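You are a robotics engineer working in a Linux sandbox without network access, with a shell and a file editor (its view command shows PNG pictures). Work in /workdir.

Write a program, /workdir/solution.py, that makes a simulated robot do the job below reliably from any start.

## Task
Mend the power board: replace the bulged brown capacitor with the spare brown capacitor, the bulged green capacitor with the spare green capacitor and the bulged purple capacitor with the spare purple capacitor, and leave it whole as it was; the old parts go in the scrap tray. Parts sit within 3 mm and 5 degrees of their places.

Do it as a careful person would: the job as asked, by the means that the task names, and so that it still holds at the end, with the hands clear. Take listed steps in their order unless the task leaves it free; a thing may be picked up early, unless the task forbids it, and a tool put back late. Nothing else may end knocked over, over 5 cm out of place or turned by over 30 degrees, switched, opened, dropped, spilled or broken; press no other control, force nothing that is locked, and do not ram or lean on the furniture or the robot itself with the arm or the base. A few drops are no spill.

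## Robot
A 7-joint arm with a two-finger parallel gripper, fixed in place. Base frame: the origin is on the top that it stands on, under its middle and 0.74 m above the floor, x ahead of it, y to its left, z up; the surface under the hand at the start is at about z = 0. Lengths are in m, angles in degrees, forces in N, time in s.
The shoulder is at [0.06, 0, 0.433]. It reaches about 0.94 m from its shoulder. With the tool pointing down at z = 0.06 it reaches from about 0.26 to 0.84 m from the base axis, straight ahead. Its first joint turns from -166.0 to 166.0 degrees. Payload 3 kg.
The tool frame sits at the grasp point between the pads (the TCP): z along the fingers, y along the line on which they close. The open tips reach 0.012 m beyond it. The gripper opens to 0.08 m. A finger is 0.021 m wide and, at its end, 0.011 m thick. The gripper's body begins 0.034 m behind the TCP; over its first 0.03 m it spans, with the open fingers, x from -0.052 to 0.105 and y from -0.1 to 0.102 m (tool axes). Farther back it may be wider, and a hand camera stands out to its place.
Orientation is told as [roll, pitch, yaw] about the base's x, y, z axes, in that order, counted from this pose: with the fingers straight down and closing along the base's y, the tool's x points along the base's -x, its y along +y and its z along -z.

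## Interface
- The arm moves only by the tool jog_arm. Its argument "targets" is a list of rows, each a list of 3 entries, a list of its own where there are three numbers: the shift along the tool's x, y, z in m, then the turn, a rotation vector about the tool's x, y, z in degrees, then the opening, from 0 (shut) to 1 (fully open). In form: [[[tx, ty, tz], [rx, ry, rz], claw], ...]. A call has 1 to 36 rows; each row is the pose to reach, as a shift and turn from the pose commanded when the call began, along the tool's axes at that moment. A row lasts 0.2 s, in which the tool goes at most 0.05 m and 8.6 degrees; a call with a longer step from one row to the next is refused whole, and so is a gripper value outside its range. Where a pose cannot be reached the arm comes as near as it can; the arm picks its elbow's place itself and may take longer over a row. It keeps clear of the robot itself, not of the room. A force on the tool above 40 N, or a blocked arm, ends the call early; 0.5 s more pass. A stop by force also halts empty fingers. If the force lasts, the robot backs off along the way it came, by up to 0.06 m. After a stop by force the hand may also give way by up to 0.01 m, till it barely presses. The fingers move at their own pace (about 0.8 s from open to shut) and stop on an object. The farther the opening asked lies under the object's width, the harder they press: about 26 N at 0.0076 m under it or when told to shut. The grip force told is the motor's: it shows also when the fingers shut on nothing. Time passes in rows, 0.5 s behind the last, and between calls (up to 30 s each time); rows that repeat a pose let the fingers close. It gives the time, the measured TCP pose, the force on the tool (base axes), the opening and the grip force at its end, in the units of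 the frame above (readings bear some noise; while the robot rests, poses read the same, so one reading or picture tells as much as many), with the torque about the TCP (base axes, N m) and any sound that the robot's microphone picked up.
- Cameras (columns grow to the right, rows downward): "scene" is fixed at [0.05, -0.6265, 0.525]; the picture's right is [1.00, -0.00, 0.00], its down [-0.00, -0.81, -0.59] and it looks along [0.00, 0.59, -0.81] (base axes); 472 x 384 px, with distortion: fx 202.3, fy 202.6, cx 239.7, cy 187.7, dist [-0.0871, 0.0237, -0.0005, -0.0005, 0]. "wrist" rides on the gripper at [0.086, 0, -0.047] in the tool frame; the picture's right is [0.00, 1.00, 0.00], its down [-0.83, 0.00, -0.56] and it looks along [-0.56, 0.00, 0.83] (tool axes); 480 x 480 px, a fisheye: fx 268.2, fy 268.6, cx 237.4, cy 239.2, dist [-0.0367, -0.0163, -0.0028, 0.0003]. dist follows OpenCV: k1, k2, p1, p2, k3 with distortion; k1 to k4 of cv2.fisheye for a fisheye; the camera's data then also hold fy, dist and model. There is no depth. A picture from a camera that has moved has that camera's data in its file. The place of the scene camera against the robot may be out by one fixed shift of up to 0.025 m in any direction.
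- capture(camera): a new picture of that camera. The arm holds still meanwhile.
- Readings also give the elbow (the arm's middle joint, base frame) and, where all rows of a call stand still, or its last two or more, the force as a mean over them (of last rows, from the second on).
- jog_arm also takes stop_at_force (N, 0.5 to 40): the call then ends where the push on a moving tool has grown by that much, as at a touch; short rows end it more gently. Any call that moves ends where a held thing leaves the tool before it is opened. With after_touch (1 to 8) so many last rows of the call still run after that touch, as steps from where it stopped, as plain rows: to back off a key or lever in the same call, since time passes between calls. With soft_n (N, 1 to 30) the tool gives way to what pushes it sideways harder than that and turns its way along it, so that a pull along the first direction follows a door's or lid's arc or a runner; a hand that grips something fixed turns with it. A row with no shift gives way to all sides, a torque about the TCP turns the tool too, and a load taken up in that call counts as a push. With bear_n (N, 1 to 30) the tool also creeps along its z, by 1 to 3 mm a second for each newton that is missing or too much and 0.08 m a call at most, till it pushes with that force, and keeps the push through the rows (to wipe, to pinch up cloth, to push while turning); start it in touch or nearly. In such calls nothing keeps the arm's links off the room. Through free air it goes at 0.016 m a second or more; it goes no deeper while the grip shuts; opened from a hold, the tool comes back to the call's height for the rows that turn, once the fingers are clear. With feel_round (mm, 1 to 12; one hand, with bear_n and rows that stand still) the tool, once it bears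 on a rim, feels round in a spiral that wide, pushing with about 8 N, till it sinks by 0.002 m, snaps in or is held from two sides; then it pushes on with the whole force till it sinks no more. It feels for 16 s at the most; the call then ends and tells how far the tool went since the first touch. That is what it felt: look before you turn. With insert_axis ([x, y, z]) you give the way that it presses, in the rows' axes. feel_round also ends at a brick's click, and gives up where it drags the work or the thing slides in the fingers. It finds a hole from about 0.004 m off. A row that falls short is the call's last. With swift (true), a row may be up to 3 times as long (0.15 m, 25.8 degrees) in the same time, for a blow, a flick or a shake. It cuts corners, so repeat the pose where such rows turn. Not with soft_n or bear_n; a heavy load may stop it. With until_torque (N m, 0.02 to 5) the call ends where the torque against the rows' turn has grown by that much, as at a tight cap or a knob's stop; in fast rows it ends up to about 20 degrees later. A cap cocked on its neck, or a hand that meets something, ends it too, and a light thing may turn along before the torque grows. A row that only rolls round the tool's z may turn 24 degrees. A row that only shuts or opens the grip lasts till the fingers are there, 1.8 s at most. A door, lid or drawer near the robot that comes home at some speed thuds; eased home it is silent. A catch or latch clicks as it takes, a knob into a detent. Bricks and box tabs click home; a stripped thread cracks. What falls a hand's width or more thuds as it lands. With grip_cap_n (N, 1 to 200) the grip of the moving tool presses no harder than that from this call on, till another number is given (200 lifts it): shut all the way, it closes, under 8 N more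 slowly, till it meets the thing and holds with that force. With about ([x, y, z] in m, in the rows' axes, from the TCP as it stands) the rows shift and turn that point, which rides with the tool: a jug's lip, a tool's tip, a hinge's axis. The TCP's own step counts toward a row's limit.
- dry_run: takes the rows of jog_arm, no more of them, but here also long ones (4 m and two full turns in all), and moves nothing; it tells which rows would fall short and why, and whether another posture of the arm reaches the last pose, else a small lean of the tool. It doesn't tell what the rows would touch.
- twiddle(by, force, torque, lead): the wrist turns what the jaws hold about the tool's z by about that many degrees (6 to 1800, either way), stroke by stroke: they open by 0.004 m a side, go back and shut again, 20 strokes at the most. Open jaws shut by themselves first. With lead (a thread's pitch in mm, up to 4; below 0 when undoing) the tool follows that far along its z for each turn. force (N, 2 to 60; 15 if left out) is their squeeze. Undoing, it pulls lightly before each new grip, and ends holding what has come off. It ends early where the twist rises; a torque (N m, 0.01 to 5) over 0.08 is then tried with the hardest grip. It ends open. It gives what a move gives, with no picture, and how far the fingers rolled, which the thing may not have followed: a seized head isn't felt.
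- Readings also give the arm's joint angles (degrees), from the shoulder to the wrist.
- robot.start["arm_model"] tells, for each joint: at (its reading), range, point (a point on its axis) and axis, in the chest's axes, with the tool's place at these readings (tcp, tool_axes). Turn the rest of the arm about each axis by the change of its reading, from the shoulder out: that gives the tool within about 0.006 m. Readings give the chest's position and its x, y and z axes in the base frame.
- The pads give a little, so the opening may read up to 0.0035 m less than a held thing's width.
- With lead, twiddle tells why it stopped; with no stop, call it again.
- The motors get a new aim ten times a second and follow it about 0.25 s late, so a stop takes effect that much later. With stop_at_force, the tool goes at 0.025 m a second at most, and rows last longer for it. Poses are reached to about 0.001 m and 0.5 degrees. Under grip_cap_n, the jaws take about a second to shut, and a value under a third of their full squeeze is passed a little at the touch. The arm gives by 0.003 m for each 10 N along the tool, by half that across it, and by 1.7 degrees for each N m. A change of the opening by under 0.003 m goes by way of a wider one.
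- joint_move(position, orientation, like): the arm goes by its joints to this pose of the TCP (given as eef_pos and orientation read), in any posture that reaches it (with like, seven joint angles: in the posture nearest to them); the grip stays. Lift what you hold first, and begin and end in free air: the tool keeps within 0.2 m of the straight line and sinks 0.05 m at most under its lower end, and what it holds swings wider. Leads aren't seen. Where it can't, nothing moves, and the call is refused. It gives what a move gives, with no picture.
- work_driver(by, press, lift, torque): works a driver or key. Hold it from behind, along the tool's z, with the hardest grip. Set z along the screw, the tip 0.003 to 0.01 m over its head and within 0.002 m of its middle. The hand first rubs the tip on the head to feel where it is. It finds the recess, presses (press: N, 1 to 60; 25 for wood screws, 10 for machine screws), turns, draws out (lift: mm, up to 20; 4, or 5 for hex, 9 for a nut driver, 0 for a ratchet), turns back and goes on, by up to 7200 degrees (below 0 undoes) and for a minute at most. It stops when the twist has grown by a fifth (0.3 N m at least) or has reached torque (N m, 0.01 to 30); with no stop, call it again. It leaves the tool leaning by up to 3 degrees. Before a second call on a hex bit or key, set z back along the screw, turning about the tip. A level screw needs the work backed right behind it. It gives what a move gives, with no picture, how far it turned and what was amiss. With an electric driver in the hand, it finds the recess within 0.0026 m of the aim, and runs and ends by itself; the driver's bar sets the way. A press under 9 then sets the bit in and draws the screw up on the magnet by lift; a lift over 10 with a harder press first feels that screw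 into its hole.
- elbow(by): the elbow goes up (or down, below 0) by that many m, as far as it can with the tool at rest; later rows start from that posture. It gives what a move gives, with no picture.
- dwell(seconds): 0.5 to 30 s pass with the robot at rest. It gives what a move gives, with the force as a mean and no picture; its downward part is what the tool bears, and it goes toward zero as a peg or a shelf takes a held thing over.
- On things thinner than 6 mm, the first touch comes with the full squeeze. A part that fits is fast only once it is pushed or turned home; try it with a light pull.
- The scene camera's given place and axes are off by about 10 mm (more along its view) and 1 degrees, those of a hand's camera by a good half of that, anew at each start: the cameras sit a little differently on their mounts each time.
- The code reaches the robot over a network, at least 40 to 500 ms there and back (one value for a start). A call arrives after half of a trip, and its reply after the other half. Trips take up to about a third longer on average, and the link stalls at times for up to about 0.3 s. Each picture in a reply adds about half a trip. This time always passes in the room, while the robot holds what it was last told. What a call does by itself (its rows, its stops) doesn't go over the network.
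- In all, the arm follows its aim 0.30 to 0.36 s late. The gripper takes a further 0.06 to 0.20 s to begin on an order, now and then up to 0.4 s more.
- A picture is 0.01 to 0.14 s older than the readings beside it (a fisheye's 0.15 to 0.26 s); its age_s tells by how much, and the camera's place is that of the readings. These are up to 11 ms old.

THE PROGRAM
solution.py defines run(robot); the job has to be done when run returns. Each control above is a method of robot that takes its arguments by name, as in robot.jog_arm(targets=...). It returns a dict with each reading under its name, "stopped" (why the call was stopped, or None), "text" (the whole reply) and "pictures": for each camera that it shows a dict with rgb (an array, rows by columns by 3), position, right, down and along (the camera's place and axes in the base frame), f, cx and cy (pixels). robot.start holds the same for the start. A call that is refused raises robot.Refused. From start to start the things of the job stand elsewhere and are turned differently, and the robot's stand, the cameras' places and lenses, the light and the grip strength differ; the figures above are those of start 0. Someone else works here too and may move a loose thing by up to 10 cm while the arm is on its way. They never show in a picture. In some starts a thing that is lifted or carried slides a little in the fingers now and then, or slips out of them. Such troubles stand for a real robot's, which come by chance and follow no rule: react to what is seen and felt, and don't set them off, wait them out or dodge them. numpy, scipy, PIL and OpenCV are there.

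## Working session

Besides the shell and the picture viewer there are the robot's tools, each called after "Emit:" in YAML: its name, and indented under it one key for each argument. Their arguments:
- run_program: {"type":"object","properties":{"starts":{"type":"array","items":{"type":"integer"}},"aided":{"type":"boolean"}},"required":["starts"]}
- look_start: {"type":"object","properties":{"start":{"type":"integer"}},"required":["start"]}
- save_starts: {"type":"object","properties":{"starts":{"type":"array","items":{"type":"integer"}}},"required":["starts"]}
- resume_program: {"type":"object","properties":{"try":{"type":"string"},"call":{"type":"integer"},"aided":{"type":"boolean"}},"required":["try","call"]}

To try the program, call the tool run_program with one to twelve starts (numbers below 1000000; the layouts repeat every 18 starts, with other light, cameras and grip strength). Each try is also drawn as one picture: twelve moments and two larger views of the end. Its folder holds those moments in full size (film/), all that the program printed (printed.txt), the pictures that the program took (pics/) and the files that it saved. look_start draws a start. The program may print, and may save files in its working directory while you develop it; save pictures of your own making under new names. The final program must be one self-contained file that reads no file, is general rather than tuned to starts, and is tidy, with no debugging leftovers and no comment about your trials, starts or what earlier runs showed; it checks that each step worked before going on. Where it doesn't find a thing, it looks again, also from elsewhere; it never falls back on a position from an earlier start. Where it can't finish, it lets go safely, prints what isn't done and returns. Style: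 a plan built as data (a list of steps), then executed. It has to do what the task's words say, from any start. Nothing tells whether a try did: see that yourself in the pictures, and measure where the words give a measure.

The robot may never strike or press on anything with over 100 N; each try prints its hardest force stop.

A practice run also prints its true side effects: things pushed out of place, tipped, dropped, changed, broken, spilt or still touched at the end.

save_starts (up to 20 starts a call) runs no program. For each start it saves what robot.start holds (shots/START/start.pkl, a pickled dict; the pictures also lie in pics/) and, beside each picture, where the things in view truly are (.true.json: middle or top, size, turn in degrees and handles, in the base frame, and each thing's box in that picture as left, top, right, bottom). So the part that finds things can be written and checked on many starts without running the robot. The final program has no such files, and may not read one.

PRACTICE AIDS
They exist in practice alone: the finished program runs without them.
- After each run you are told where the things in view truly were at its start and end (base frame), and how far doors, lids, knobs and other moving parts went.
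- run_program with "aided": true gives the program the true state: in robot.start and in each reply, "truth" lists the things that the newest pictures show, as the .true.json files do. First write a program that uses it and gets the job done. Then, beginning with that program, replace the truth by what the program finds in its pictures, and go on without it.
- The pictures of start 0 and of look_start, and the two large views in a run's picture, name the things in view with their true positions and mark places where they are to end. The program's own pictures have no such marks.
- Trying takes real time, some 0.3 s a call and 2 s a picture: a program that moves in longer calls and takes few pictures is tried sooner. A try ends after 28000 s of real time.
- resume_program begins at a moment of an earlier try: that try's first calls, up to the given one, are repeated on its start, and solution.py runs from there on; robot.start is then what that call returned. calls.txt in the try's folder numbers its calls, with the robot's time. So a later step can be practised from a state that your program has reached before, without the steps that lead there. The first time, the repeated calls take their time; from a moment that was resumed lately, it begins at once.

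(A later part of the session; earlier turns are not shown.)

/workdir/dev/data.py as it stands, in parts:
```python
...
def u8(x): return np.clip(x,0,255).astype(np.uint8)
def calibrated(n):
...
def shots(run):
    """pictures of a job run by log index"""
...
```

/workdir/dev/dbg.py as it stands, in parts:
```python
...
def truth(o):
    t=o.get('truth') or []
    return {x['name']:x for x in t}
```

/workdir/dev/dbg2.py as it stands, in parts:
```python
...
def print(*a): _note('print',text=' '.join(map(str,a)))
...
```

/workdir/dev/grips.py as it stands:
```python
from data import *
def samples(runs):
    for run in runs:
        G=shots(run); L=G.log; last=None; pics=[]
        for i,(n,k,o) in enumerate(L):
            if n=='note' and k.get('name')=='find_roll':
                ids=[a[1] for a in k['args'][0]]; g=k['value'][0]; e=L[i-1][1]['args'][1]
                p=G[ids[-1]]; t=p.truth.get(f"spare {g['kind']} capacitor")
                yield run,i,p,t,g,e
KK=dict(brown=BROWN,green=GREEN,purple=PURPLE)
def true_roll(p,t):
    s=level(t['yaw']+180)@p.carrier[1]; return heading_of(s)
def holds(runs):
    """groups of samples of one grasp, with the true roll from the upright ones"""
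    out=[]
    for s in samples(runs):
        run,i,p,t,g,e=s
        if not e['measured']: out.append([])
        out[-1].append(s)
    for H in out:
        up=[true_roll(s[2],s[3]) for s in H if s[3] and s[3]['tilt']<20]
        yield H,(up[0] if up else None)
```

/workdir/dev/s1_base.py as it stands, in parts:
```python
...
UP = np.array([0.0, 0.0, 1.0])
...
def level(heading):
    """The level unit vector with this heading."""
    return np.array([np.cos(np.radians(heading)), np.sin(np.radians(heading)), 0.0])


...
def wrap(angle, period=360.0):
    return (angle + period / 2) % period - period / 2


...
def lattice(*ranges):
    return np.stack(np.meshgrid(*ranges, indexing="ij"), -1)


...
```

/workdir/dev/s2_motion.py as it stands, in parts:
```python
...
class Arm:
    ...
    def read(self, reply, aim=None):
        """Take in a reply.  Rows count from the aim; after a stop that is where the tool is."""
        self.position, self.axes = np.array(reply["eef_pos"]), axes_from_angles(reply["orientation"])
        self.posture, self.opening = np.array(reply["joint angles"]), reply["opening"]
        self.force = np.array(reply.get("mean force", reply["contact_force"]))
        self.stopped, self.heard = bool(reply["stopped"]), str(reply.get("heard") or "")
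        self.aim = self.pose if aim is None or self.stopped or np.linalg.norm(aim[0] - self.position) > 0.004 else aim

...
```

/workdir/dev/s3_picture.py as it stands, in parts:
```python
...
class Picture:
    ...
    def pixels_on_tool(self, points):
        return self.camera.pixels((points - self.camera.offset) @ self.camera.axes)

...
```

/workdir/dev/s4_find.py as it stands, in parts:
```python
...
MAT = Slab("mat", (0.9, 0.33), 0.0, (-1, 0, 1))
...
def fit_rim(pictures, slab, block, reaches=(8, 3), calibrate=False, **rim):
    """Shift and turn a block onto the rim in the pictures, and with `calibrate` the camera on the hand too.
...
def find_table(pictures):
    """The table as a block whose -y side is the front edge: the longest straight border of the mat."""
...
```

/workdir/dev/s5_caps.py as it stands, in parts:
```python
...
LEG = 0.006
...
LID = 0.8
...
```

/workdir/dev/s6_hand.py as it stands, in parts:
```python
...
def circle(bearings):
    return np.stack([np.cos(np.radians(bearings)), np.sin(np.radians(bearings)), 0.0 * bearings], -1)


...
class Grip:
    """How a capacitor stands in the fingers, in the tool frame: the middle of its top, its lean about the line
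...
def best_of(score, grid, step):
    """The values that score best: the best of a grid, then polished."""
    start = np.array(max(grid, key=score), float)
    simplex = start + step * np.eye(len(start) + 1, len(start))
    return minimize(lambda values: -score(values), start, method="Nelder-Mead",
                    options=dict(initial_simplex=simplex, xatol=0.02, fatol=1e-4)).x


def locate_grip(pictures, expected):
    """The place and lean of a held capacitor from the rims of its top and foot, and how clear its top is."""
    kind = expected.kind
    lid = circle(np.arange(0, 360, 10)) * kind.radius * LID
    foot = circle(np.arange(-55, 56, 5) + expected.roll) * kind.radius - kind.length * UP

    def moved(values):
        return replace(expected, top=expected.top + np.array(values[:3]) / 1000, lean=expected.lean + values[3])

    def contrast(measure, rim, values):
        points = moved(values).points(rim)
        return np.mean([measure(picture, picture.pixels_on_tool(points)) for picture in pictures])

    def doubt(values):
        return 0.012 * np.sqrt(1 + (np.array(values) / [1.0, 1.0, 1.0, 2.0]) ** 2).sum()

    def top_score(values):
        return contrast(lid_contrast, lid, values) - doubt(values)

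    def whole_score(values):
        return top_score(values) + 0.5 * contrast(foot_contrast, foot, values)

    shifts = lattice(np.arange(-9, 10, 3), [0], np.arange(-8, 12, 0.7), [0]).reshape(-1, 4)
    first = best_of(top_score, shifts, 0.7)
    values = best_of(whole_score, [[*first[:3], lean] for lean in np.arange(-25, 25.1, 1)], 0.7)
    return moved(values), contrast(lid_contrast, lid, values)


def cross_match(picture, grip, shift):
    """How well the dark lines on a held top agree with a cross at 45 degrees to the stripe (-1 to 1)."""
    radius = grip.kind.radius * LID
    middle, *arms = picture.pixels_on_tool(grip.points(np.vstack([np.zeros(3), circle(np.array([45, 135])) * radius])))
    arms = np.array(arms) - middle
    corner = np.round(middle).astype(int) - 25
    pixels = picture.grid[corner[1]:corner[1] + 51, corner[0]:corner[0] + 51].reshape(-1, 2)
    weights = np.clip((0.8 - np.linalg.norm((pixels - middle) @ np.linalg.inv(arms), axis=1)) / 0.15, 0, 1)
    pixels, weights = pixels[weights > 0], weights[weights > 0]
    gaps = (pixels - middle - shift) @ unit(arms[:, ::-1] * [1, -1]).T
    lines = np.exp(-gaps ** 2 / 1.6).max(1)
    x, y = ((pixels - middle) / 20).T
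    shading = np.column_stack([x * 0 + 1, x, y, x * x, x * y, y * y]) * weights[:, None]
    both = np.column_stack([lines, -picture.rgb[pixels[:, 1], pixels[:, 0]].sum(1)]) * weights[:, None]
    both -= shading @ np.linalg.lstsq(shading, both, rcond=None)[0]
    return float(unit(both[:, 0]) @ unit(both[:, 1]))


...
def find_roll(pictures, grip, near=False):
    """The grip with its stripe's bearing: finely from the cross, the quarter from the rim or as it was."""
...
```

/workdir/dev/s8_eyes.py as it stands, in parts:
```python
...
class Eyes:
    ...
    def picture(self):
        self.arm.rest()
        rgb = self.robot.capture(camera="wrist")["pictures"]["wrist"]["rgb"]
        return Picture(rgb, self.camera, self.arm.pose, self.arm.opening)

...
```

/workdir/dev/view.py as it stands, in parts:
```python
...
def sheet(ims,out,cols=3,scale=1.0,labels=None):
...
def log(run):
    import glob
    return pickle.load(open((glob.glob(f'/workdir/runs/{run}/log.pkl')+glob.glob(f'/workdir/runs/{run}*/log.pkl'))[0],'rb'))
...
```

View /workdir/v/a.png

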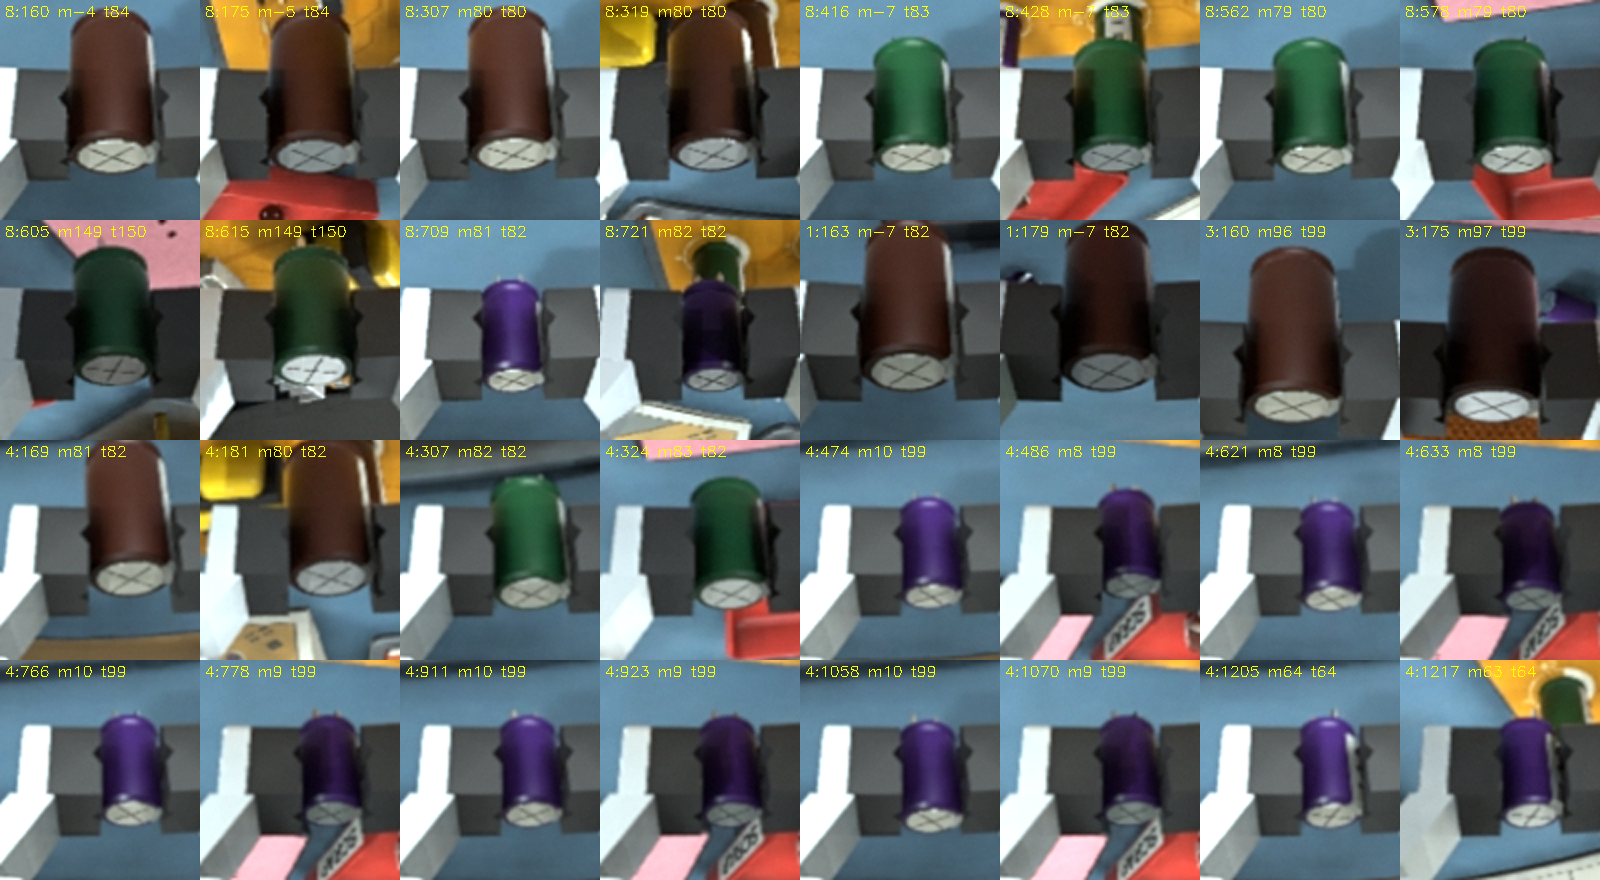

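```bash
cd /workdir/dev; python - <<'E'
s=open('s6_hand.py').read()
a=s.index('def locate_grip'); b=s.index('def cross_match')
s=s[:a]+'''def locate_grip(pictures, expected):
    """The place and lean of a held capacitor from the rims of its top and foot, and how clear its top is.

    One camera tells no depth, so the top is taken to have slid along the fingers only."""
    kind = expected.kind
    lid = circle(np.arange(30, 331, 10) if expected.measured else np.arange(0, 360, 10)) * kind.radius * LID
    foot = circle(np.arange(-55, 56, 5) + expected.roll) * kind.radius - kind.length * UP

    def moved(values):
        return replace(expected, top=expected.top + np.array([0, *values[:2]]) / 1000, lean=expected.lean + values[3])

    def contrast(measure, rim, values):
        points = moved(values).points(rim)
        return np.mean([measure(picture, picture.pixels_on_tool(points)) for picture in pictures])

    def clarity(values):
        return contrast(lid_contrast, lid * (1 + values[2] / 20), values)

    def top_score(values):
        return clarity(values) - 0.012 * np.sqrt(1 + (np.array(values) / [1.0, 2.0, 1.0, 2.0]) ** 2).sum()

    def whole_score(values):
        return top_score(values) + 0.5 * contrast(foot_contrast, foot, values)

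    first = best_of(top_score, lattice([0], np.arange(-10, 14, 0.5), [0], [0]).reshape(-1, 4), 0.7)
    values = best_of(whole_score, [[*first[:3], lean] for lean in np.arange(-25, 25.1, 1)], 0.7)
    return moved(values), clarity(values)


'''+s[b:]
open('s6_hand.py','w').write(s)
E
cat > t.py <<'E'
from grips import *
def feats(picture,grip):
    def val(img,bearing,radius,depths):
        local = circle(grip.roll - bearing + np.arange(-15, 16, 5)) * radius - np.array(depths)[:, None, None] * UP
        return np.median(picture.read(img, picture.pixels_on_tool(grip.points(local))))
    k=grip.kind; W=picture.whiteness; lid=val(W,0,k.radius*.5,[0.])+10; r=wrap(grip.roll,90); d=np.linspace(0.003,k.length-0.003,8); rim=k.radius*0.9
    return [val(W,r,k.radius,d)/lid,val(W/(picture.light+5),r,k.radius,d)]+[val(W,r+a,rim,[0.])/lid for a in (0,90,-90,180)]
for H,r in holds([f'022_start{n}' for n in (8,1,3,4)]):
    e=H[0][5]; K=KK[e['kind']]; grip=Grip(K,e['top'],0,0)
    for j,(run,i,p,t,g,e) in enumerate(H[:3]):
        grip,c=locate_grip([p],grip)
        if j==0: grip.roll=r
        grip,m=find_roll([p],grip,True); grip.measured=True
        if t is None: continue
        tc=(np.array(t['centre'])-p.carrier[0])@p.carrier[1]; mc=grip.points(np.array([0,0,-(K.length+LEG)/2]))
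        print(run[9:],i,K.colour[:2],'top',np.round(grip.top*1000,1),'d',np.round((mc-tc)*1000,1),f'lean {grip.lean:.1f} roll {grip.roll:.1f} t{r:.0f} c{c:.2f} m{m:.2f}',np.round(feats(p,grip),2))
E
python t.py
```

```text
8 160 br top [-3.5  0.5 -2.9] d [-0.5  0.7 -0.7] lean -1.6 roll 85.7 t84 c0.56 m0.84 [0.25 0.49 0.32 0.39 0.21 0.37]
8 175 br top [-3.5  0.1 -2.9] d [-1.2 -0.5 -0.4] lean -2.1 roll 85.2 t84 c0.62 m0.85 [0.19 0.34 0.31 0.7  0.31 0.27]
8 180 br top [-3.5 -0.1 -2.8] d [-1.4  0.1 -0.2] lean -2.3 roll 85.1 t84 c0.58 m0.82 [0.15 0.29 0.33 0.74 0.23 0.77]
8 307 br top [-3.2 -0.2 -2.6] d [-0.1  0.  -0.8] lean -2.2 roll 80.4 t80 c0.58 m0.81 [0.25 0.5  0.32 0.65 0.24 0.33]
8 319 br top [-3.2  0.  -2.4] d [ 0.2 -0.1 -0.2] lean -2.1 roll 80.3 t80 c0.59 m0.80 [0.15 0.38 0.2  0.34 0.32 0.48]
8 324 br top [-3.2 -0.1 -2.4] d [-0.5 -0.1 -0.1] lean -2.4 roll 80.0 t80 c0.57 m0.81 [0.11 0.31 0.2  0.34 0.43 0.73]
8 416 gr top [-4.2  0.5 -2.9] d [ 0.4  0.8 -1. ] lean -1.1 roll 83.5 t83 c0.56 m0.86 [0.26 0.43 0.32 0.39 0.23 0.37]
8 428 gr top [-4.2 -0.1 -2.8] d [-0.2 -0.5 -1. ] lean -2.7 roll 82.6 t83 c0.58 m0.81 [0.24 0.44 0.36 0.67 0.24 0.38]
8 433 gr top [-4.2 -0.1 -2.9] d [-0.9 -0.   0. ] lean -2.9 roll 82.2 t83 c0.60 m0.79 [0.22 0.45 0.36 0.69 0.2  0.21]
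8 562 gr top [-4.1  0.4 -3.2] d [-0.6  0.4 -0.2] lean -1.2 roll 79.4 t80 c0.55 m0.86 [0.25 0.41 0.33 0.49 0.26 0.39]
8 578 gr top [-4.1 -0.  -3.2] d [-0.2 -0.2 -0.2] lean -2.6 roll 79.3 t80 c0.65 m0.84 [0.13 0.34 0.31 0.44 0.25 0.28]
8 583 gr top [-4.1 -0.  -3.3] d [-0.4  0.1 -0.1] lean -2.7 roll 79.4 t80 c0.65 m0.84 [0.15 0.43 0.32 0.46 0.22 0.24]
8 605 gr top [-1.   0.  -2.6] d [-1.2 -0.  -0.2] lean -1.7 roll 150.3 t150 c0.52 m0.82 [0.16 0.43 0.22 0.11 0.6  0.69]
8 615 gr top [-1.   0.1 -2.5] d [-0.8 -0.3 -0.1] lean -0.5 roll 149.9 t150 c0.61 m0.84 [0.15 0.5  0.21 0.13 0.45 0.69]
8 620 gr top [-1.   0.  -2.7] d [-1.8 -0.5 -0.2] lean -1.6 roll 150.4 t150 c0.64 m0.83 [0.1  0.34 0.2  0.15 0.53 0.44]
8 709 pu top [-5.6  0.3 -2.7] d [ 0.2  0.4 -0.7] lean -1.6 roll 81.5 t82 c0.58 m0.79 [0.25 0.4  0.46 0.41 0.28 0.41]
8 721 pu top [-5.6 -0.2 -2.6] d [-0.5  0.6 -0.7] lean -3.6 roll 82.4 t82 c0.54 m0.79 [0.11 0.38 0.24 0.33 0.33 0.61]
8 726 pu top [-5.6 -0.2 -2.5] d [-0.2 -0.3 -1. ] lean -4.1 roll 83.2 t82 c0.55 m0.78 [0.13 0.47 0.25 0.34 0.33 0.58]
1 163 br top [-3.1  0.4 -1.9] d [ 0.6 -0.1 -0.4] lean 0.4 roll 82.9 t82 c0.53 m0.87 [0.28 0.47 0.25 0.36 0.16 0.44]
1 179 br top [-3.1 -0.2 -1.7] d [-0.8 -0.4 -0.1] lean -2.2 roll 82.9 t82 c0.55 m0.88 [0.17 0.35 0.24 0.64 0.2  0.7 ]
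1 184 br top [-3.1 -0.2 -1.7] d [-0.5 -0.6 -0.2] lean -2.4 roll 83.0 t82 c0.55 m0.88 [0.15 0.33 0.24 0.63 0.18 0.73]
3 160 br top [-3.2  0.2 -0.8] d [-0.8  0.1  0.8] lean -1.3 roll 95.7 t99 c0.58 m0.90 [0.22 0.49 0.26 0.64 0.12 0.33]
3 175 br top [-3.2  0.2 -0.9] d [-1.5  0.7  0.6] lean -1.5 roll 96.0 t99 c0.66 m0.89 [0.09 0.41 0.19 0.49 0.11 0.2 ]
3 180 br top [-3.2  0.3 -0.8] d [-1.5  0.3  0.8] lean -1.8 roll 96.0 t99 c0.66 m0.89 [0.08 0.39 0.18 0.45 0.1  0.2 ]
4 169 br top [-3.2 -0.1  0.5] d [-0.9  0.1  0.5] lean -0.8 roll 80.8 t82 c0.55 m0.83 [0.28 0.5  0.33 0.61 0.34 0.44]
4 181 br top [-3.2  0.   0.7] d [-1.9 -0.   0.5] lean -1.3 roll 80.7 t82 c0.57 m0.87 [0.17 0.39 0.23 0.35 0.35 0.59]
4 186 br top [-3.2  0.   0.6] d [-0.8 -0.2  0.5] lean -1.2 roll 80.8 t82 c0.57 m0.86 [0.14 0.33 0.23 0.36 0.33 0.57]
4 307 gr top [-4.5  0.4 -2.4] d [-0.1  0.5  0.6] lean -0.6 roll 82.3 t82 c0.52 m0.86 [0.26 0.42 0.43 0.46 0.28 0.48]
4 324 gr top [-4.5  0.1 -2.4] d [-1.  -0.1  0.1] lean -2.6 roll 82.6 t82 c0.59 m0.89 [0.13 0.36 0.25 0.39 0.31 0.34]
4 329 gr top [-4.5  0.1 -2.4] d [-0.7 -0.2  0.4] lean -2.8 roll 82.5 t82 c0.60 m0.87 [0.14 0.4  0.25 0.39 0.3  0.27]
4 474 pu top [-5.8  0.3 -2.3] d [-1.4  0.1  0.4] lean -0.2 roll 100.1 t99 c0.54 m0.88 [0.28 0.39 0.35 0.44 0.25 0.5 ]
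4 486 pu top [-5.8  0.2  0.3] d [-1.5  0.5  0.6] lean -1.8 roll 98.0 t99 c0.46 m0.84 [0.23 0.37 0.36 0.63 0.36 0.58]
4 491 pu top [-5.8  0.1  0.5] d [-1.4  0.4  1. ] lean -2.8 roll 98.2 t99 c0.47 m0.82 [0.21 0.39 0.32 0.75 0.37 0.75]
4 621 pu top [-5.6  0.2 -3.1] d [ 0.  -0.  -0.3] lean -2.3 roll 97.6 t99 c0.53 m0.91 [0.26 0.4  0.34 0.46 0.25 0.49]
4 633 pu top [-5.6 -0.1 -3. ] d [-0.   0.5  0.3] lean -3.8 roll 98.0 t99 c0.51 m0.86 [0.15 0.33 0.36 0.72 0.21 0.52]
4 638 pu top [-5.6  0.1 -2.9] d [-0.4 -0.1  0.2] lean -4.4 roll 97.8 t99 c0.46 m0.84 [0.18 0.44 0.32 0.6  0.21 0.72]
4 766 pu top [-5.6  0.3 -1.7] d [-1.4  0.1  1. ] lean -0.8 roll 99.5 t99 c0.55 m0.90 [0.26 0.39 0.31 0.42 0.27 0.46]
4 778 pu top [-5.6  0.1 -1.7] d [-1.6 -0.5  0.6] lean -2.1 roll 98.4 t99 c0.51 m0.89 [0.21 0.38 0.37 0.65 0.24 0.54]
4 783 pu top [-5.6  0.1 -1.5] d [-0.8 -0.1  0.4] lean -2.6 roll 97.9 t99 c0.46 m0.86 [0.21 0.43 0.34 0.67 0.27 0.73]
4 911 pu top [-5.7  0.3 -1.9] d [-1.2  0.4  1. ] lean -0.5 roll 99.5 t99 c0.55 m0.91 [0.27 0.38 0.32 0.44 0.26 0.5 ]
4 923 pu top [-5.7  0.1 -1.9] d [-0.7 -0.1  0.5] lean -1.3 roll 98.8 t99 c0.49 m0.88 [0.2  0.36 0.37 0.62 0.22 0.55]
4 928 pu top [-5.7  0.1 -1.7] d [-1.9  0.1  0.8] lean -2.4 roll 98.5 t99 c0.47 m0.87 [0.22 0.44 0.36 0.66 0.26 0.74]
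4 1058 pu top [-5.8  0.3 -3.3] d [-1.5  0.7  0.5] lean -0.5 roll 99.6 t99 c0.57 m0.91 [0.25 0.39 0.32 0.49 0.26 0.48]
4 1070 pu top [-5.8  0.1 -1.5] d [-0.9  0.5  0.5] lean -2.1 roll 98.8 t99 c0.51 m0.91 [0.2  0.39 0.36 0.63 0.25 0.54]
4 1075 pu top [-5.8  0.1 -1.4] d [-1.1 -0.4 -0.1] lean -2.8 roll 98.5 t99 c0.45 m0.88 [0.17 0.42 0.33 0.61 0.25 0.7 ]
4 1205 pu top [-5.6  0.1 -2.2] d [-0.9  0.2  0.5] lean -1.4 roll 64.0 t64 c0.51 m0.77 [0.19 0.36 0.45 0.6  0.37 0.5 ]
4 1217 pu top [-5.6  0.  -2.2] d [-1.   0.2  0.6] lean -1.7 roll 63.4 t64 c0.55 m0.83 [0.12 0.3  0.24 0.58 0.42 0.59]
4 1222 pu top [-5.6  0.  -2.2] d [-1.   0.1  0.9] lean -2.3 roll 63.9 t64 c0.55 m0.82 [0.12 0.38 0.17 0.57 0.44 0.56]
```

```bash
cd /workdir/dev; python tr.py 022_start0 112 260 | cut -c1-170 | grep -v capture | head -70
```

```text
113 >>> Done: put the bulged brown capacitor in the scrap tray
114 == take_spare (brown)
115 == pick_up ((spare brown))
116   c81 t145 jog_a  [ 188.1 -585.3   84.3] [  0   5 -45] F [-0.1  0.2 -0.3] op25.7  
117   c82 t151 joint  [ -27.  -457.1   59.6] [0 0 5] F [-0.2  0.8 -0.5] op25.7  
121     fit_can (can(brown [ -26.6 -456.8    8.4] -174) 0.565)
122   c86 t154 jog_a  [ -26.9 -456.6   44.9] [0 0 6] F [-0.3 -0.6  0.2] op25.7  
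123   c87 t156 jog_a {'stop_at_force': 4.0} [ -26.9 -456.9   14.4] [0 0 6] F [-0.2  0.3  0.5] op25.7  
124   c88 t158 jog_a  [ -26.8 -456.8   14.3] [0 0 6] F [-0.4  0.2  0.2] op16.6  
125   c89 t160 jog_a  [ -26.2 -456.9   59.4] [0 0 6] F [ 0.3  0.8 -0.6] op16.6  
126 == stand_spare_up (brown)
127 == lay_at_edge ()
128   c90 t166 joint  [-105.4 -320.4   59.7] [0 0 0] F [ 0.2  0.3 -0.3] op16.6  
132   c94 t169 jog_a  [-105.6 -321.    34.5] [0 0 0] F [0.5 0.3 0.1] op16.6  
133   c95 t172 jog_a {'stop_at_force': 3.0} [-105.7 -321.    14.3] [0 0 0] F [-0.3 -0.5  1.4] op16.6  stopped in row 6: the force on the tool changed by as much as was as
134   c96 t173 jog_a  [-105.7 -320.9   14.3] [0 0 0] F [ 0.4 -0.2 -0.2] op25.9  
135   c97 t174 jog_a  [-105.4 -319.6   60.6] [0 0 0] F [-0.3 -0.6 -0.3] op25.9 thud, thud 
138     fit_can (can(brown [-183.4 -311.9    9. ] -107) 0.0234)
139 >>> the spare brown capacitor has not stayed at the edge
140 == recover ()
142   c101 t180 jog_a  [-105.1 -319.4  101.3] [0 0 0] F [ 0.2 -0.4  0.2] op25.9  
143 == take_spare (brown)
144 == pick_up ((spare brown))
145 == inspect ((spare brown) [-121.1 -320.6    0. ])
146   c102 t183 joint  [ -80.  -329.8   82.9] [ 12  11 -20] F [-0.5 -0.1 -0.1] op25.9  
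147   c103 t185 joint  [ -88.4 -348.8   87.7] [  0  34 -45] F [0.1 0.9 0.4] op25.9  
150 == survey (0)
151   c106 t190 joint  [  77.4 -480.5  359.9] [  0  28 -36] F [-0.1 -0.3  0.3] op25.9  
154   c109 t194 joint  [  74.8 -304.3  360.4] [  0  28 -77] F [-0.1 -0.3  0.5] op25.9  
157   c112 t200 joint  [  77.7 -676.5  359.9] [ 0 28  6] F [ 0.1 -0.5  0.2] op25.9  
160 == inspect ((spare brown) [  88.9 -183.2    9. ])
161   c115 t205 joint  [ 105.5 -487.   198. ] [  7  20 -35] F [ 0.4 -0.4  0. ] op25.9  
162   c116 t207 joint  [  92.5 -226.4   87.8] [  0  34 -90] F [-1.2  0.4 -0.1] op25.9  
165   c119 t211 joint  [  97.4 -237.9  117.8] [  0  34 -90] F [-0.4  0.3  0.3] op25.9  
166   c120 t214 joint  [  95.9 -265.2  110.7] [  0   5 -90] F [0.1 0.3 0.5] op25.9  
167   c121 t216 joint  [  91.5 -254.2   80.4] [  0   5 -90] F [-1.   0.8  0.4] op25.9  
170     fit_can (can(brown [  75.  -239.6   31.7] 14) -0.341)
171     fit_can (can(brown [120.6 -89.1   9. ] 2) 0.911)
173   c124 t221 jog_a  [  91.6 -254.2   80.2] [  0   5 -90] F [0.7 0.3 0.3] op25.9  
174   c125 t225 jog_a  [  91.6 -254.1   80.2] [  0   5 -90] F [0.2 0.4 0.5] op25.9  
175   c126 t229 jog_a  [  91.6 -254.2   80.2] [  0   5 -90] F [0.2 0.  0.2] op25.9  
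176   c127 t233 jog_a  [  91.6 -254.2   80.2] [  0   5 -90] F [ 0.1 -0.6  0.2] op25.9  
177   c128 t236 jog_a  [  91.6 -254.2   80.2] [  0   5 -90] F [ 1.6 -0.2 -0.6] op25.9  
178   c129 t239 jog_a  [  91.6 -254.2   80.2] [  0   5 -90] F [ 1.2 -0.5  0.1] op22.8  
179   c130 t243 jog_a  [  91.6 -254.2   80.2] [  0   5 -90] F [ 1.1 -0.6  0.9] op22.8  
180   c131 t247 jog_a  [  91.6 -254.2   80.2] [  0   5 -90] F [-0.7 -0.2  0.3] op22.8  
181   c132 t250 jog_a  [  91.6 -254.2   80.2] [  0   5 -90] F [ 0.5 -0.6 -0.1] op22.8  
182   c133 t253 jog_a  [  91.6 -254.2   80.2] [  0   5 -90] F [ 0.1  0.7 -0.6] op22.8  
183   c134 t255 jog_a  [  91.6 -254.2   80.2] [  0   5 -90] F [0.9 0.1 0.4] op21.0  
184   c135 t258 jog_a  [  91.6 -254.2   80.2] [  0   5 -90] F [ 0.3 -0.1 -0.4] op21.0  
185   c136 t261 jog_a  [  91.6 -254.2   80.2] [  0   5 -90] F [-1.  -0.4  0. ] op21.0  
186   c137 t264 jog_a  [  91.6 -254.2   80.2] [  0   5 -90] F [-0.3  0.2  0.1] op21.0  
187   c138 t267 jog_a  [  91.6 -254.2   80.2] [  0   5 -90] F [ 0.  -0.3  0.6] op21.0  
188 >>> there is no room to grasp the brown capacitor
189 == recover ()
191   c140 t270 jog_a  [  91.4 -254.3  100. ] [  0   5 -90] F [0.2 0.7 0. ] op21.0  
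192 == take_spare (brown)
193 == pick_up ((spare brown))
194   c141 t271 jog_a  [  91.4 -254.4  100. ] [  0   5 -90] F [ 0.5  0.6 -0.4] op25.9  
195   c142 t274 jog_a  [  91.4 -254.4  100.1] [  0   5 -90] F [ 0.2 -0.4 -0.1] op25.9  
196   c143 t277 jog_a  [  91.4 -254.4  100.1] [  0   5 -90] F [-0.3  0.3  0.1] op25.9  
197   c144 t280 jog_a  [  91.4 -254.4  100.1] [  0   5 -90] F [-0.4  0.5  0.8] op25.9  
198   c145 t283 jog_a  [  91.4 -254.4  100.1] [  0   5 -90] F [-0.6 -0.8 -0.8] op25.9  
199   c146 t284 jog_a  [  91.4 -254.4  100. ] [  0   5 -90] F [-0.1  1.5  0.1] op22.8  
200   c147 t287 jog_a  [  91.4 -254.4  100. ] [  0   5 -90] F [-0.8  0.3 -0.4] op22.8  
201   c148 t290 jog_a  [  91.4 -254.4  100. ] [  0   5 -90] F [ 0.2  0.1 -0.2] op22.8  
202   c149 t292 jog_a  [  91.4 -254.4  100. ] [  0   5 -90] F [-0.7 -0.6 -0.1] op22.8  
203   c150 t295 jog_a  [  91.4 -254.4  100. ] [  0   5 -90] F [-0.2  0.4 -0.5] op22.8  
204   c151 t297 jog_a  [  91.4 -254.4  100. ] [  0   5 -90] F [ 0.4  0.3 -0.4] op20.9  
205   c152 t301 jog_a  [  91.4 -254.4  100. ] [  0   5 -90] F [ 1.1 -0.1 -1.3] op20.9  
```

```bash
cd /workdir/dev; python tr.py 022_start1 160 260 | cut -c1-170 | grep -v capture | head -60; echo; python tr.py 022_start2 120 200 | cut -c1-170 | grep -v capture | head -40
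```

```text
162     locate_grip (grip([-3.7  0.4 -1.5] l1.1 r0.0) 0.534)
163     find_roll (grip([-3.7  0.4 -1.5] l1.1 r-7.1) 0.874)
164 == turn_spare_for_socket (brown)
165 == stand_in_foam ()
166   c121 t242 joint  [486.6 216.6  90.2] [ -5  52 -28] F [ 0.1 -1.3  0.3] op17.2  
167   c122 t244 joint  [471.7 286.1 133.2] [ 0 15  0] F [ 0.7 -0.5 -0.8] op17.2  
170     find_holes ([469.3 282.3  13. ] 0.382)
171     find_holes ([440.5 251.4  13. ] 0.243)
172     find_holes ([497.9 313.   13. ] 0.351)
173 == plug (foam ((0 0) (0.04 0)) (0 180))
174   c125 t250 joint  [493.4 308.9  88.2] [ 0 -1 40] F [-0.3  0.7 -0.4] op17.2  
178     locate_grip (grip([-6.1  0.1 -0. ] l0.8 r-7.1) 0.467)
179     find_roll (grip([-6.1  0.1 -0. ] l0.8 r-7.3) 0.908)
180   c129 t257 jog_a {'stop_at_force': 6.0} [491.4 308.3  67.5] [ 0 -1 40] F [ 0.6 -0.5  0.1] op17.2  
183     locate_grip (grip([-6.7 -0.   0.3] l1.3 r-7.3) 0.471)
184     find_roll (grip([-6.7 -0.   0.3] l1.3 r-7.3) 0.906)
185     find_holes ([497.7 313.2  13. ] 0.495)
186 == push_in (([492.5 308.9  45.1] (3, 3)))
187   c132 t265 jog_a {'stop_at_force': 4.0} [491.9 309.4  55.5] [ 0 -1 40] F [ 0.2 -0.7 -0.2] op17.2  
188   c133 t267 jog_a {'stop_at_force': 4.0} [492.8 309.6  49.1] [ 0 -1 40] F [0.1 0.2 0.6] op17.2  stopped in row 4: the force on the tool changed by as much as was aske
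189   c134 t284 jog_a {'bear_n': 10, 'feel_round': 3} [490.4 311.9  49.1] [ 0 -1 39] F [-1.1 -1.5  9.4] op17.2  
190   c135 t286 jog_a  [490.5 312.   58.9] [ 0 -1 40] F [ 0.3 -0.4 -0.3] op17.2  
191   c136 t288 jog_a {'stop_at_force': 6.0} [492.5 309.4  63.5] [ 0 -2 41] F [-0.4  0.4 -0.3] op17.2  
194     locate_grip (grip([-6.8  0.   0.2] l2.5 r-7.3) 0.462)
195     find_roll (grip([-6.8  0.   0.2] l2.5 r-7.7) 0.869)
196     find_holes ([486.1 303.8  13. ] 0.0361)
197 >>> the holes for the brown capacitor do not show
198 == recover ()
200   c140 t294 jog_a  [492.4 309.4  96.8] [ 0 -2 41] F [0.3 0.  0.2] op17.2  
201 == take_spare (brown)
202 == stand_spare_up (brown)
203 == turn_spare_for_socket (brown)
204 == stand_in_foam ()
205   c141 t298 joint  [461.5 278.9 132.7] [ 0 15  0] F [-0.2 -0.1 -0.3] op17.2  
208   c144 t301 jog_a  [461.5 278.9 163. ] [ 0 15  0] F [ 0.  -0.9  0.7] op17.2  
209 == find_again (foam)
210   c145 t304 joint  [473.2 266.  248.8] [  0  28 -45] F [0.4 0.2 0. ] op17.2  
213     find_slab block([476.5 297.7] 46.4)
214 >>> the foam has moved
215 == recover ()
217 == take_spare (brown)
218 == stand_spare_up (brown)
219 == turn_spare_for_socket (brown)
220 == stand_in_foam ()
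221   c149 t311 joint  [479.4 300.6 132.6] [ 0 15  0] F [-0.3  0.1  0.4] op17.2  
224     find_holes ([476.1 297.7  13. ] 0.39)
225     find_holes ([447.1 267.1  13. ] 0.284)
226     find_holes ([505.1 328.   13. ] 0.35)
227 == plug (foam ((0 0) (0.04 0)) (0 180))
228   c152 t317 joint  [498.6 322.1  89.7] [ 0 -2 38] F [-0.5 -0.1  0. ] op17.2  
232     locate_grip (grip([-7.2 -0.   0.3] l3.0 r-7.7) 0.474)
233     find_roll (grip([-7.2 -0.   0.3] l3.0 r-7.7) 0.87)
234   c156 t323 jog_a {'stop_at_force': 6.0} [498.8 322.9  66.8] [ 0 -3 39] F [-0.6 -1.5 -0.4] op17.2  
237     locate_grip (grip([-7.5 -0.2  0.5] l3.5 r-7.7) 0.476)
238     find_roll (grip([-7.5 -0.2  0.5] l3.5 r-7.8) 0.865)
239     find_holes ([505.  327.6  13. ] 0.558)
240 == push_in (([499. 323.  45.] (3, 3)))
241   c159 t330 jog_a {'stop_at_force': 4.0} [500.  323.5  53.9] [ 0 -3 39] F [-0.6  0.1 -0.3] op17.2  
242   c160 t332 jog_a {'stop_at_force': 4.0} [499.9 323.9  49. ] [ 0 -3 39] F [-0.3  0.4  0.4] op17.2  stopped in row 4: the force on the tool changed by as much as was a
243   c161 t349 jog_a {'bear_n': 10, 'feel_round': 3} [497.6 326.   48.7] [ 0 -3 38] F [-1.9 -2.1  9.1] op17.2  

120   c87 t145 joint  [599.2  35.3  97.2] [  0  34 -45] F [-0.2 -0.3  0.7] op29.9  
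123   c90 t149 joint  [566.9  88.6  90.5] [0 5 0] F [ 0.  -0.2  0.8] op29.9  
126     fit_can (can(brown [559.8  89.1  12.4] 122) 0.633)
128 >>> Done: put the bulged brown capacitor in the scrap tray
129 == take_spare (brown)
130 == pick_up ((spare brown))
131   c93 t153 jog_a  [566.9  88.4  90.3] [0 5 0] F [-0.8  0.   0.5] op26.0  
132   c94 t158 joint  [643.6  10.   74.6] [ -1   2 -44] F [-0.2  0.2  0.2] op26.0  
133   c95 t160 joint  [697.7 -91.7  59.3] [  0   0 -90] F [-0.3 -0.7 -0.8] op26.0  
137     fit_can (can(brown [697.6 -92.1   9.3] -90) 0.771)
138   c99 t162 jog_a  [697.  -91.6  44.7] [  0   0 -90] F [-0.1  0.3  0.1] op26.0  
139   c100 t164 jog_a {'stop_at_force': 4.0} [697.6 -91.7  15.4] [  0   0 -90] F [0.2 0.3 0.8] op26.0  
140   c101 t165 jog_a  [697.5 -91.7  15.3] [  0   0 -90] F [-0.3  0.1  0.1] op16.3  
141   c102 t167 jog_a  [697.6 -92.4  60.5] [  0   0 -90] F [0.6 0.  0. ] op16.3  
142 == stand_spare_up (brown)
143 == lay_at_edge ()
144   c103 t173 joint  [ 543.5 -179.5   73.1] [ 10  10 -87] F [ 0.5 -0.4 -0.1] op16.3  
145   c104 t175 joint  [ 414.6 -206.    56.1] [ 10   5 -89] F [ 0.1 -0.5 -0.3] op16.3  
146   c105 t176 joint  [ 261.3 -181.2   60. ] [  0   0 -90] F [-0.1 -0.4 -0.5] op16.3  
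150   c109 t179 jog_a  [ 261.7 -179.3   35.2] [  0   0 -89] F [ 0.2  0.7 -0.9] op16.3  
151   c110 t181 jog_a {'stop_at_force': 3.0} [ 261.4 -179.5   15.3] [  0   0 -89] F [-0.7 -0.3 -0.3] op16.3  stopped in row 6: the force on the tool changed by as much as
152   c111 t183 jog_a  [ 261.5 -179.5   15.2] [  0   0 -89] F [-0.7  0.2  0.1] op25.6  
153   c112 t184 jog_a  [ 260.8 -179.9   58.2] [  0   0 -90] F [-0.2  0.2  0.3] op25.6  
156     fit_can (can(brown [ 260.7 -182.2    9. ] -91) 0.814)
157 == take_by_top ((spare brown))
158   c115 t187 jog_a  [ 260.7 -179.7   57.8] [  0   0 -89] F [ 0.7 -0.9 -0.2] op29.7  
159   c116 t189 joint  [ 260.8 -179.3  112.2] [  0   0 -89] F [ 0.  -0.3  0.6] op29.7  
160   c117 t191 joint  [ 404.3 -184.6   60. ] [ 29  42 -79] F [ 0.5  0.2 -0.3] op29.7  
161   c118 t194 joint  [ 283.6 -213.4  101.7] [116  90  24] F [0.4 0.4 0.4] op29.7  
162   c119 t195 joint  [ 260.7 -195.2   46.9] [144  90  52] F [-0.2  0.1  0.4] op29.7  
166     fit_can (can(brown [ 261.3 -179.4    9. ] -90) 0.772)
167   c123 t197 jog_a  [ 261.1 -192.2   32.6] [121  90  32] F [ 0.4 -0.3 -0.4] op29.7  
168   c124 t200 jog_a {'stop_at_force': 3.0} [ 261.5 -192.3   11.4] [ 49  90 -40] F [-0.3 -0.3  1.1] op29.7  stopped in row 9: the force on the tool changed by as much as
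170   c126 t202 jog_a  [ 261.3 -192.5   12.6] [102  90  13] F [-0.5 -0.1  0. ] op29.7  
171   c127 t203 jog_a  [ 261.2 -192.5   12.5] [100  90  10] F [-0.2  0.1 -0.1] op17.1  
172   c128 t204 jog_a  [ 261.7 -192.    53.1] [89 90 -1] F [-1.1  0.3 -0.5] op17.1  
175     locate_grip (grip([-6.1 -0.  -2.2] l0.9 r0.0) 0.55)
176     find_roll (grip([-6.1 -0.  -2.2] l0.9 r96.8) 0.876)
177 == turn_spare_for_socket (brown)
178 == seat_spare (brown)
```

```bash
cd /workdir/dev; python tr.py 022_start2 177 215 | cut -c1-170 | grep -v capture | head -24; cat > t.py <<'E'
from data import *
ims=[];lab=[]
for run,ids in (('022_start0',range(100,172)),('022_start1',range(165,200))):
    G=shots(run)
    for i in G.ids:
        if i in ids and (run[-1]=='1' or i in (120,131,137,169)):
            p=G[i]; ims.append(u8(p.rgb)); lab.append(f'{run[-1]}:{i}')
            print(run,i,[(n[:11],t['centre'],t['yaw'],t['tilt']) for n,t in p.truth.items() if 'spare brown' in n or 'spares' in n])
sheet(ims,'/workdir/v/a.png',4,0.85,lab)
E
python t.py
```

```text
177 == turn_spare_for_socket (brown)
178 == seat_spare (brown)
179 == plug (board ((-0.03 -0.036)) (180))
180   c131 t210 joint  [ 182.  -236.6   63. ] [-25  66 -67] F [ 0.1 -0.6  0.2] op17.1  
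181   c132 t212 joint  [ 236.6 -292.4   86. ] [-23  43 -17] F [-0.2  0.  -0.3] op17.1  
182   c133 t214 joint  [ 329.3 -199.9   75.3] [-16  22  33] F [ 0.4 -0.2  0.3] op17.1  
183 joint_move REFUSED it found no way there; nothing moved
184   c135 t216 joint  [ 332.  -113.6  113.5] [-9 11 56] F [ 0.3  0.5 -1.3] op17.1  
185 joint_move REFUSED it found no way there; nothing moved
186   c137 t218 joint  [309.8 -69.9 136.5] [-5  5 68] F [-1.   0.3  0. ] op17.1  
187 joint_move REFUSED it found no way there; nothing moved
188 joint_move REFUSED it found no way there; nothing moved
189 joint_move REFUSED it found no way there; nothing moved
190 joint_move REFUSED it found no way there; nothing moved
191 joint_move REFUSED it found no way there; nothing moved
192 joint_move REFUSED it found no way there; nothing moved
193 joint_move REFUSED it found no way there; nothing moved
194 >>> the arm finds no clear way there
195 == recover ()
197 == take_spare (brown)
198 == stand_spare_up (brown)
199 == turn_spare_for_socket (brown)
200 == seat_spare (brown)
201 == plug (board ((-0.03 -0.036)) (180))
022_start0 120 [('spare brown', [-0.025, -0.457, 0.009], 95.0, 90), ('spares tray', [-0.028, -0.593, 0.007], -105.0, 0)]
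022_start0 131 [('spare brown', [-0.103, -0.32, 0.054], 90.0, 90), ('spares tray', [-0.028, -0.593, 0.007], -105.0, 0)]
022_start0 137 [('spare brown', [-0.094, -0.321, -0.721], 79.0, 180), ('spares tray', [-0.028, -0.593, 0.007], -105.0, 0)]
022_start0 169 [('spare brown', [-0.094, -0.321, -0.721], 79.0, 180), ('spares tray', [-0.028, -0.593, 0.007], -105.0, 0)]
022_start1 169 [('spare brown', [0.471, 0.286, 0.116], -83.0, 15), ('spares tray', [0.469, 0.283, 0.007], 47.0, 0)]
022_start1 177 [('spare brown', [0.496, 0.311, 0.071], -42.0, 1), ('spares tray', [0.469, 0.283, 0.007], 47.0, 0)]
022_start1 182 [('spare brown', [0.494, 0.311, 0.05], -42.0, 1), ('spares tray', [0.469, 0.283, 0.007], 47.0, 0)]
022_start1 193 [('spare brown', [0.495, 0.312, 0.047], -41.0, 1), ('spares tray', [0.476, 0.298, 0.007], 47.0, 0)]
```

View /workdir/v/a.png

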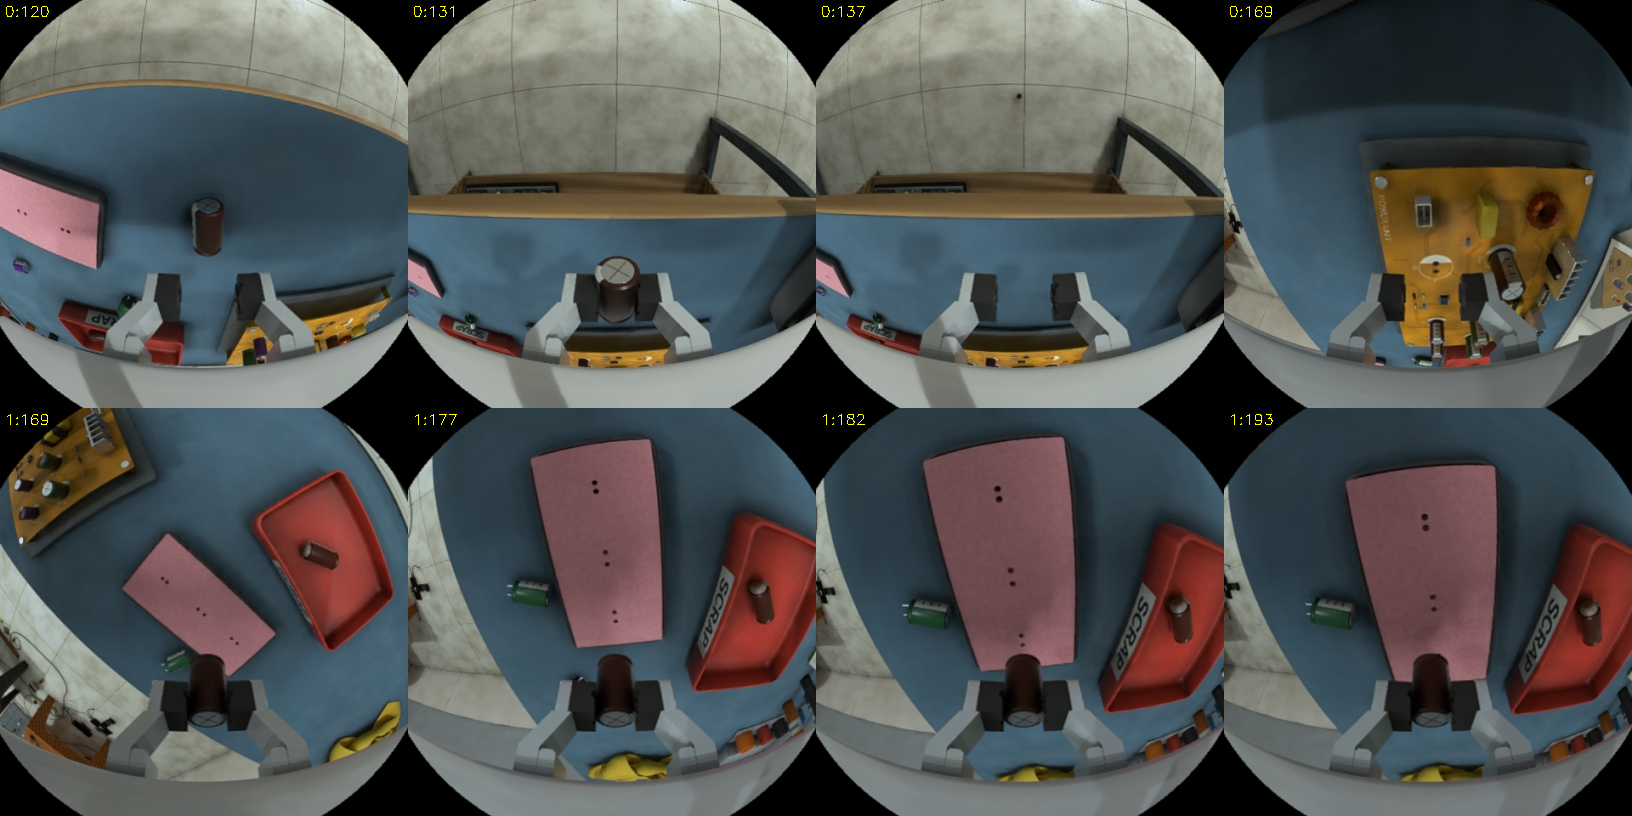

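```bash
cd /workdir/dev; cat > t.py <<'E'
from data import *
for n in (0,1,2,3,4,8):
    G=shots(f'022_start{n}'); ids=G.ids; last=G[ids[12]].camera
    P=[G[i] for i in ids[:3]]
    for cal in (0,1):
        if cal:
            for p in P: p.camera=last
        t=find_table(P); t2,ag=fit_rim(P,MAT,t,sides=((1,-1),),count=120)
        f=lambda t:(round(t.heading,2),round(1000*(t.centre[:2]@level(t.heading+90)[:2]-t.half[1]),1))
        print(n,cal,f(t),f(t2),ag.ravel(), f(calibrated(n).B['table']))
L=log('022_start2')
for i in range(180,194):
    n,k,o=L[i]; print(i,np.round(k['position'],3),np.round(k['orientation']),np.round(k['like']),o if isinstance(o,str) else np.round(o['joint angles']))
E
python t.py
```

```text
0 0 (np.float64(270.0), np.float64(-102.0)) (np.float64(270.01), np.float64(-106.7)) [79 24 93] (np.float64(270.01), np.float64(-103.8))
0 1 (np.float64(271.0), np.float64(-114.9)) (np.float64(270.27), np.float64(-130.7)) [81 24 77] (np.float64(270.01), np.float64(-103.8))
1 0 (np.float64(45.0), np.float64(-250.3)) (np.float64(44.85), np.float64(-258.4)) [13 10 14] (np.float64(45.04), np.float64(-253.1))
1 1 (np.float64(44.5), np.float64(-250.0)) (np.float64(44.71), np.float64(-252.1)) [49 26 92] (np.float64(45.04), np.float64(-253.1))
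2 0 (np.float64(359.5), np.float64(-205.9)) (np.float64(359.24), np.float64(-205.7)) [65  0 59] (np.float64(359.94), np.float64(-208.1))
2 1 (np.float64(0.5), np.float64(-207.6)) (np.float64(0.5), np.float64(-207.6)) [0 0 0] (np.float64(359.94), np.float64(-208.1))
3 0 (np.float64(314.5), np.float64(-198.5)) (np.float64(314.65), np.float64(-204.3)) [99 29 89] (np.float64(314.79), np.float64(-201.6))
3 1 (np.float64(315.5), np.float64(-207.5)) (np.float64(314.54), np.float64(-219.7)) [0 0 8] (np.float64(314.79), np.float64(-201.6))
4 0 (np.float64(0.5), np.float64(-207.1)) (np.float64(-0.03), np.float64(-208.3)) [67 41 87] (np.float64(359.9), np.float64(-206.4))
4 1 (np.float64(359.5), np.float64(-199.7)) (np.float64(359.97), np.float64(-217.3)) [68 42 89] (np.float64(359.9), np.float64(-206.4))
8 0 (np.float64(0.5), np.float64(-165.3)) (np.float64(-0.73), np.float64(-227.7)) [23 19 79] (np.float64(-0.07), np.float64(-155.5))
8 1 (np.float64(359.5), np.float64(-148.3)) (np.float64(359.81), np.float64(-154.8)) [40 20 90] (np.float64(-0.07), np.float64(-155.5))
180 [ 0.182 -0.236  0.063] [-25.  66. -67.] [-52.  47.  -2. 126. -12.  76.   7.] [-50.  47.  -4. 126. -11.  76.   6.]
181 [ 0.237 -0.293  0.086] [-23.  44. -18.] [-45.  32.   1. 140. -54.  53.  15.] [-42.  32.  -2. 141. -52.  52.  14.]
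182 [ 0.33  -0.2    0.075] [-16.  22.  33.] [-38.  27.   3. 150. -98.  27.  27.] [-37.  27.   2. 150. -98.  27.  27.]
183 [ 0.263 -0.034  0.105] [-0. -1. 78.] [ -30.   22.    4.  159. -143.    1.   39.] REFUSED it found no way there; nothing moved
184 [ 0.332 -0.114  0.113] [-9. 10. 56.] [ -30.   17.   -1.  158. -109.   11.   20.] [ -31.   17.   -0.  158. -108.   11.   19.]
185 [ 0.263 -0.034  0.105] [-0. -1. 78.] [ -30.   22.    4.  159. -143.    1.   39.] REFUSED it found no way there; nothing moved
186 [ 0.31  -0.07   0.136] [-5.  5. 68.] [ -22.   12.   -9.  164. -108.    3.   10.] [ -22.   12.   -8.  164. -108.    3.   10.]
187 [ 0.263 -0.034  0.105] [-0. -1. 78.] [ -30.   22.    4.  159. -143.    1.   39.] REFUSED it found no way there; nothing moved
188 [ 0.263 -0.034  0.105] [-0. -1. 78.] [ -29.   22.    4.  159. -145.    1.   41.] REFUSED it found no way there; nothing moved
189 [ 0.298 -0.051  0.149] [-2.  3. 73.] [  1.   8. -31. 171. -90.  -2. -14.] REFUSED it found no way there; nothing moved
190 [ 0.301 -0.051  0.149] [-2.  3. 73.] [  2.   8. -32. 171. -87.  -2. -16.] REFUSED it found no way there; nothing moved
191 [ 0.263 -0.034  0.105] [-0. -1. 78.] [ -36.   22.    7.  161. -137.    3.   30.] REFUSED it found no way there; nothing moved
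192 [ 0.292 -0.053  0.148] [-2.  3. 73.] [-12.   7. -19. 171. -90.   0. -14.] REFUSED it found no way there; nothing moved
193 [ 0.289 -0.052  0.148] [-2.  3. 73.] [-14.   6. -19. 171. -93.   0. -12.] REFUSED it found no way there; nothing moved
```

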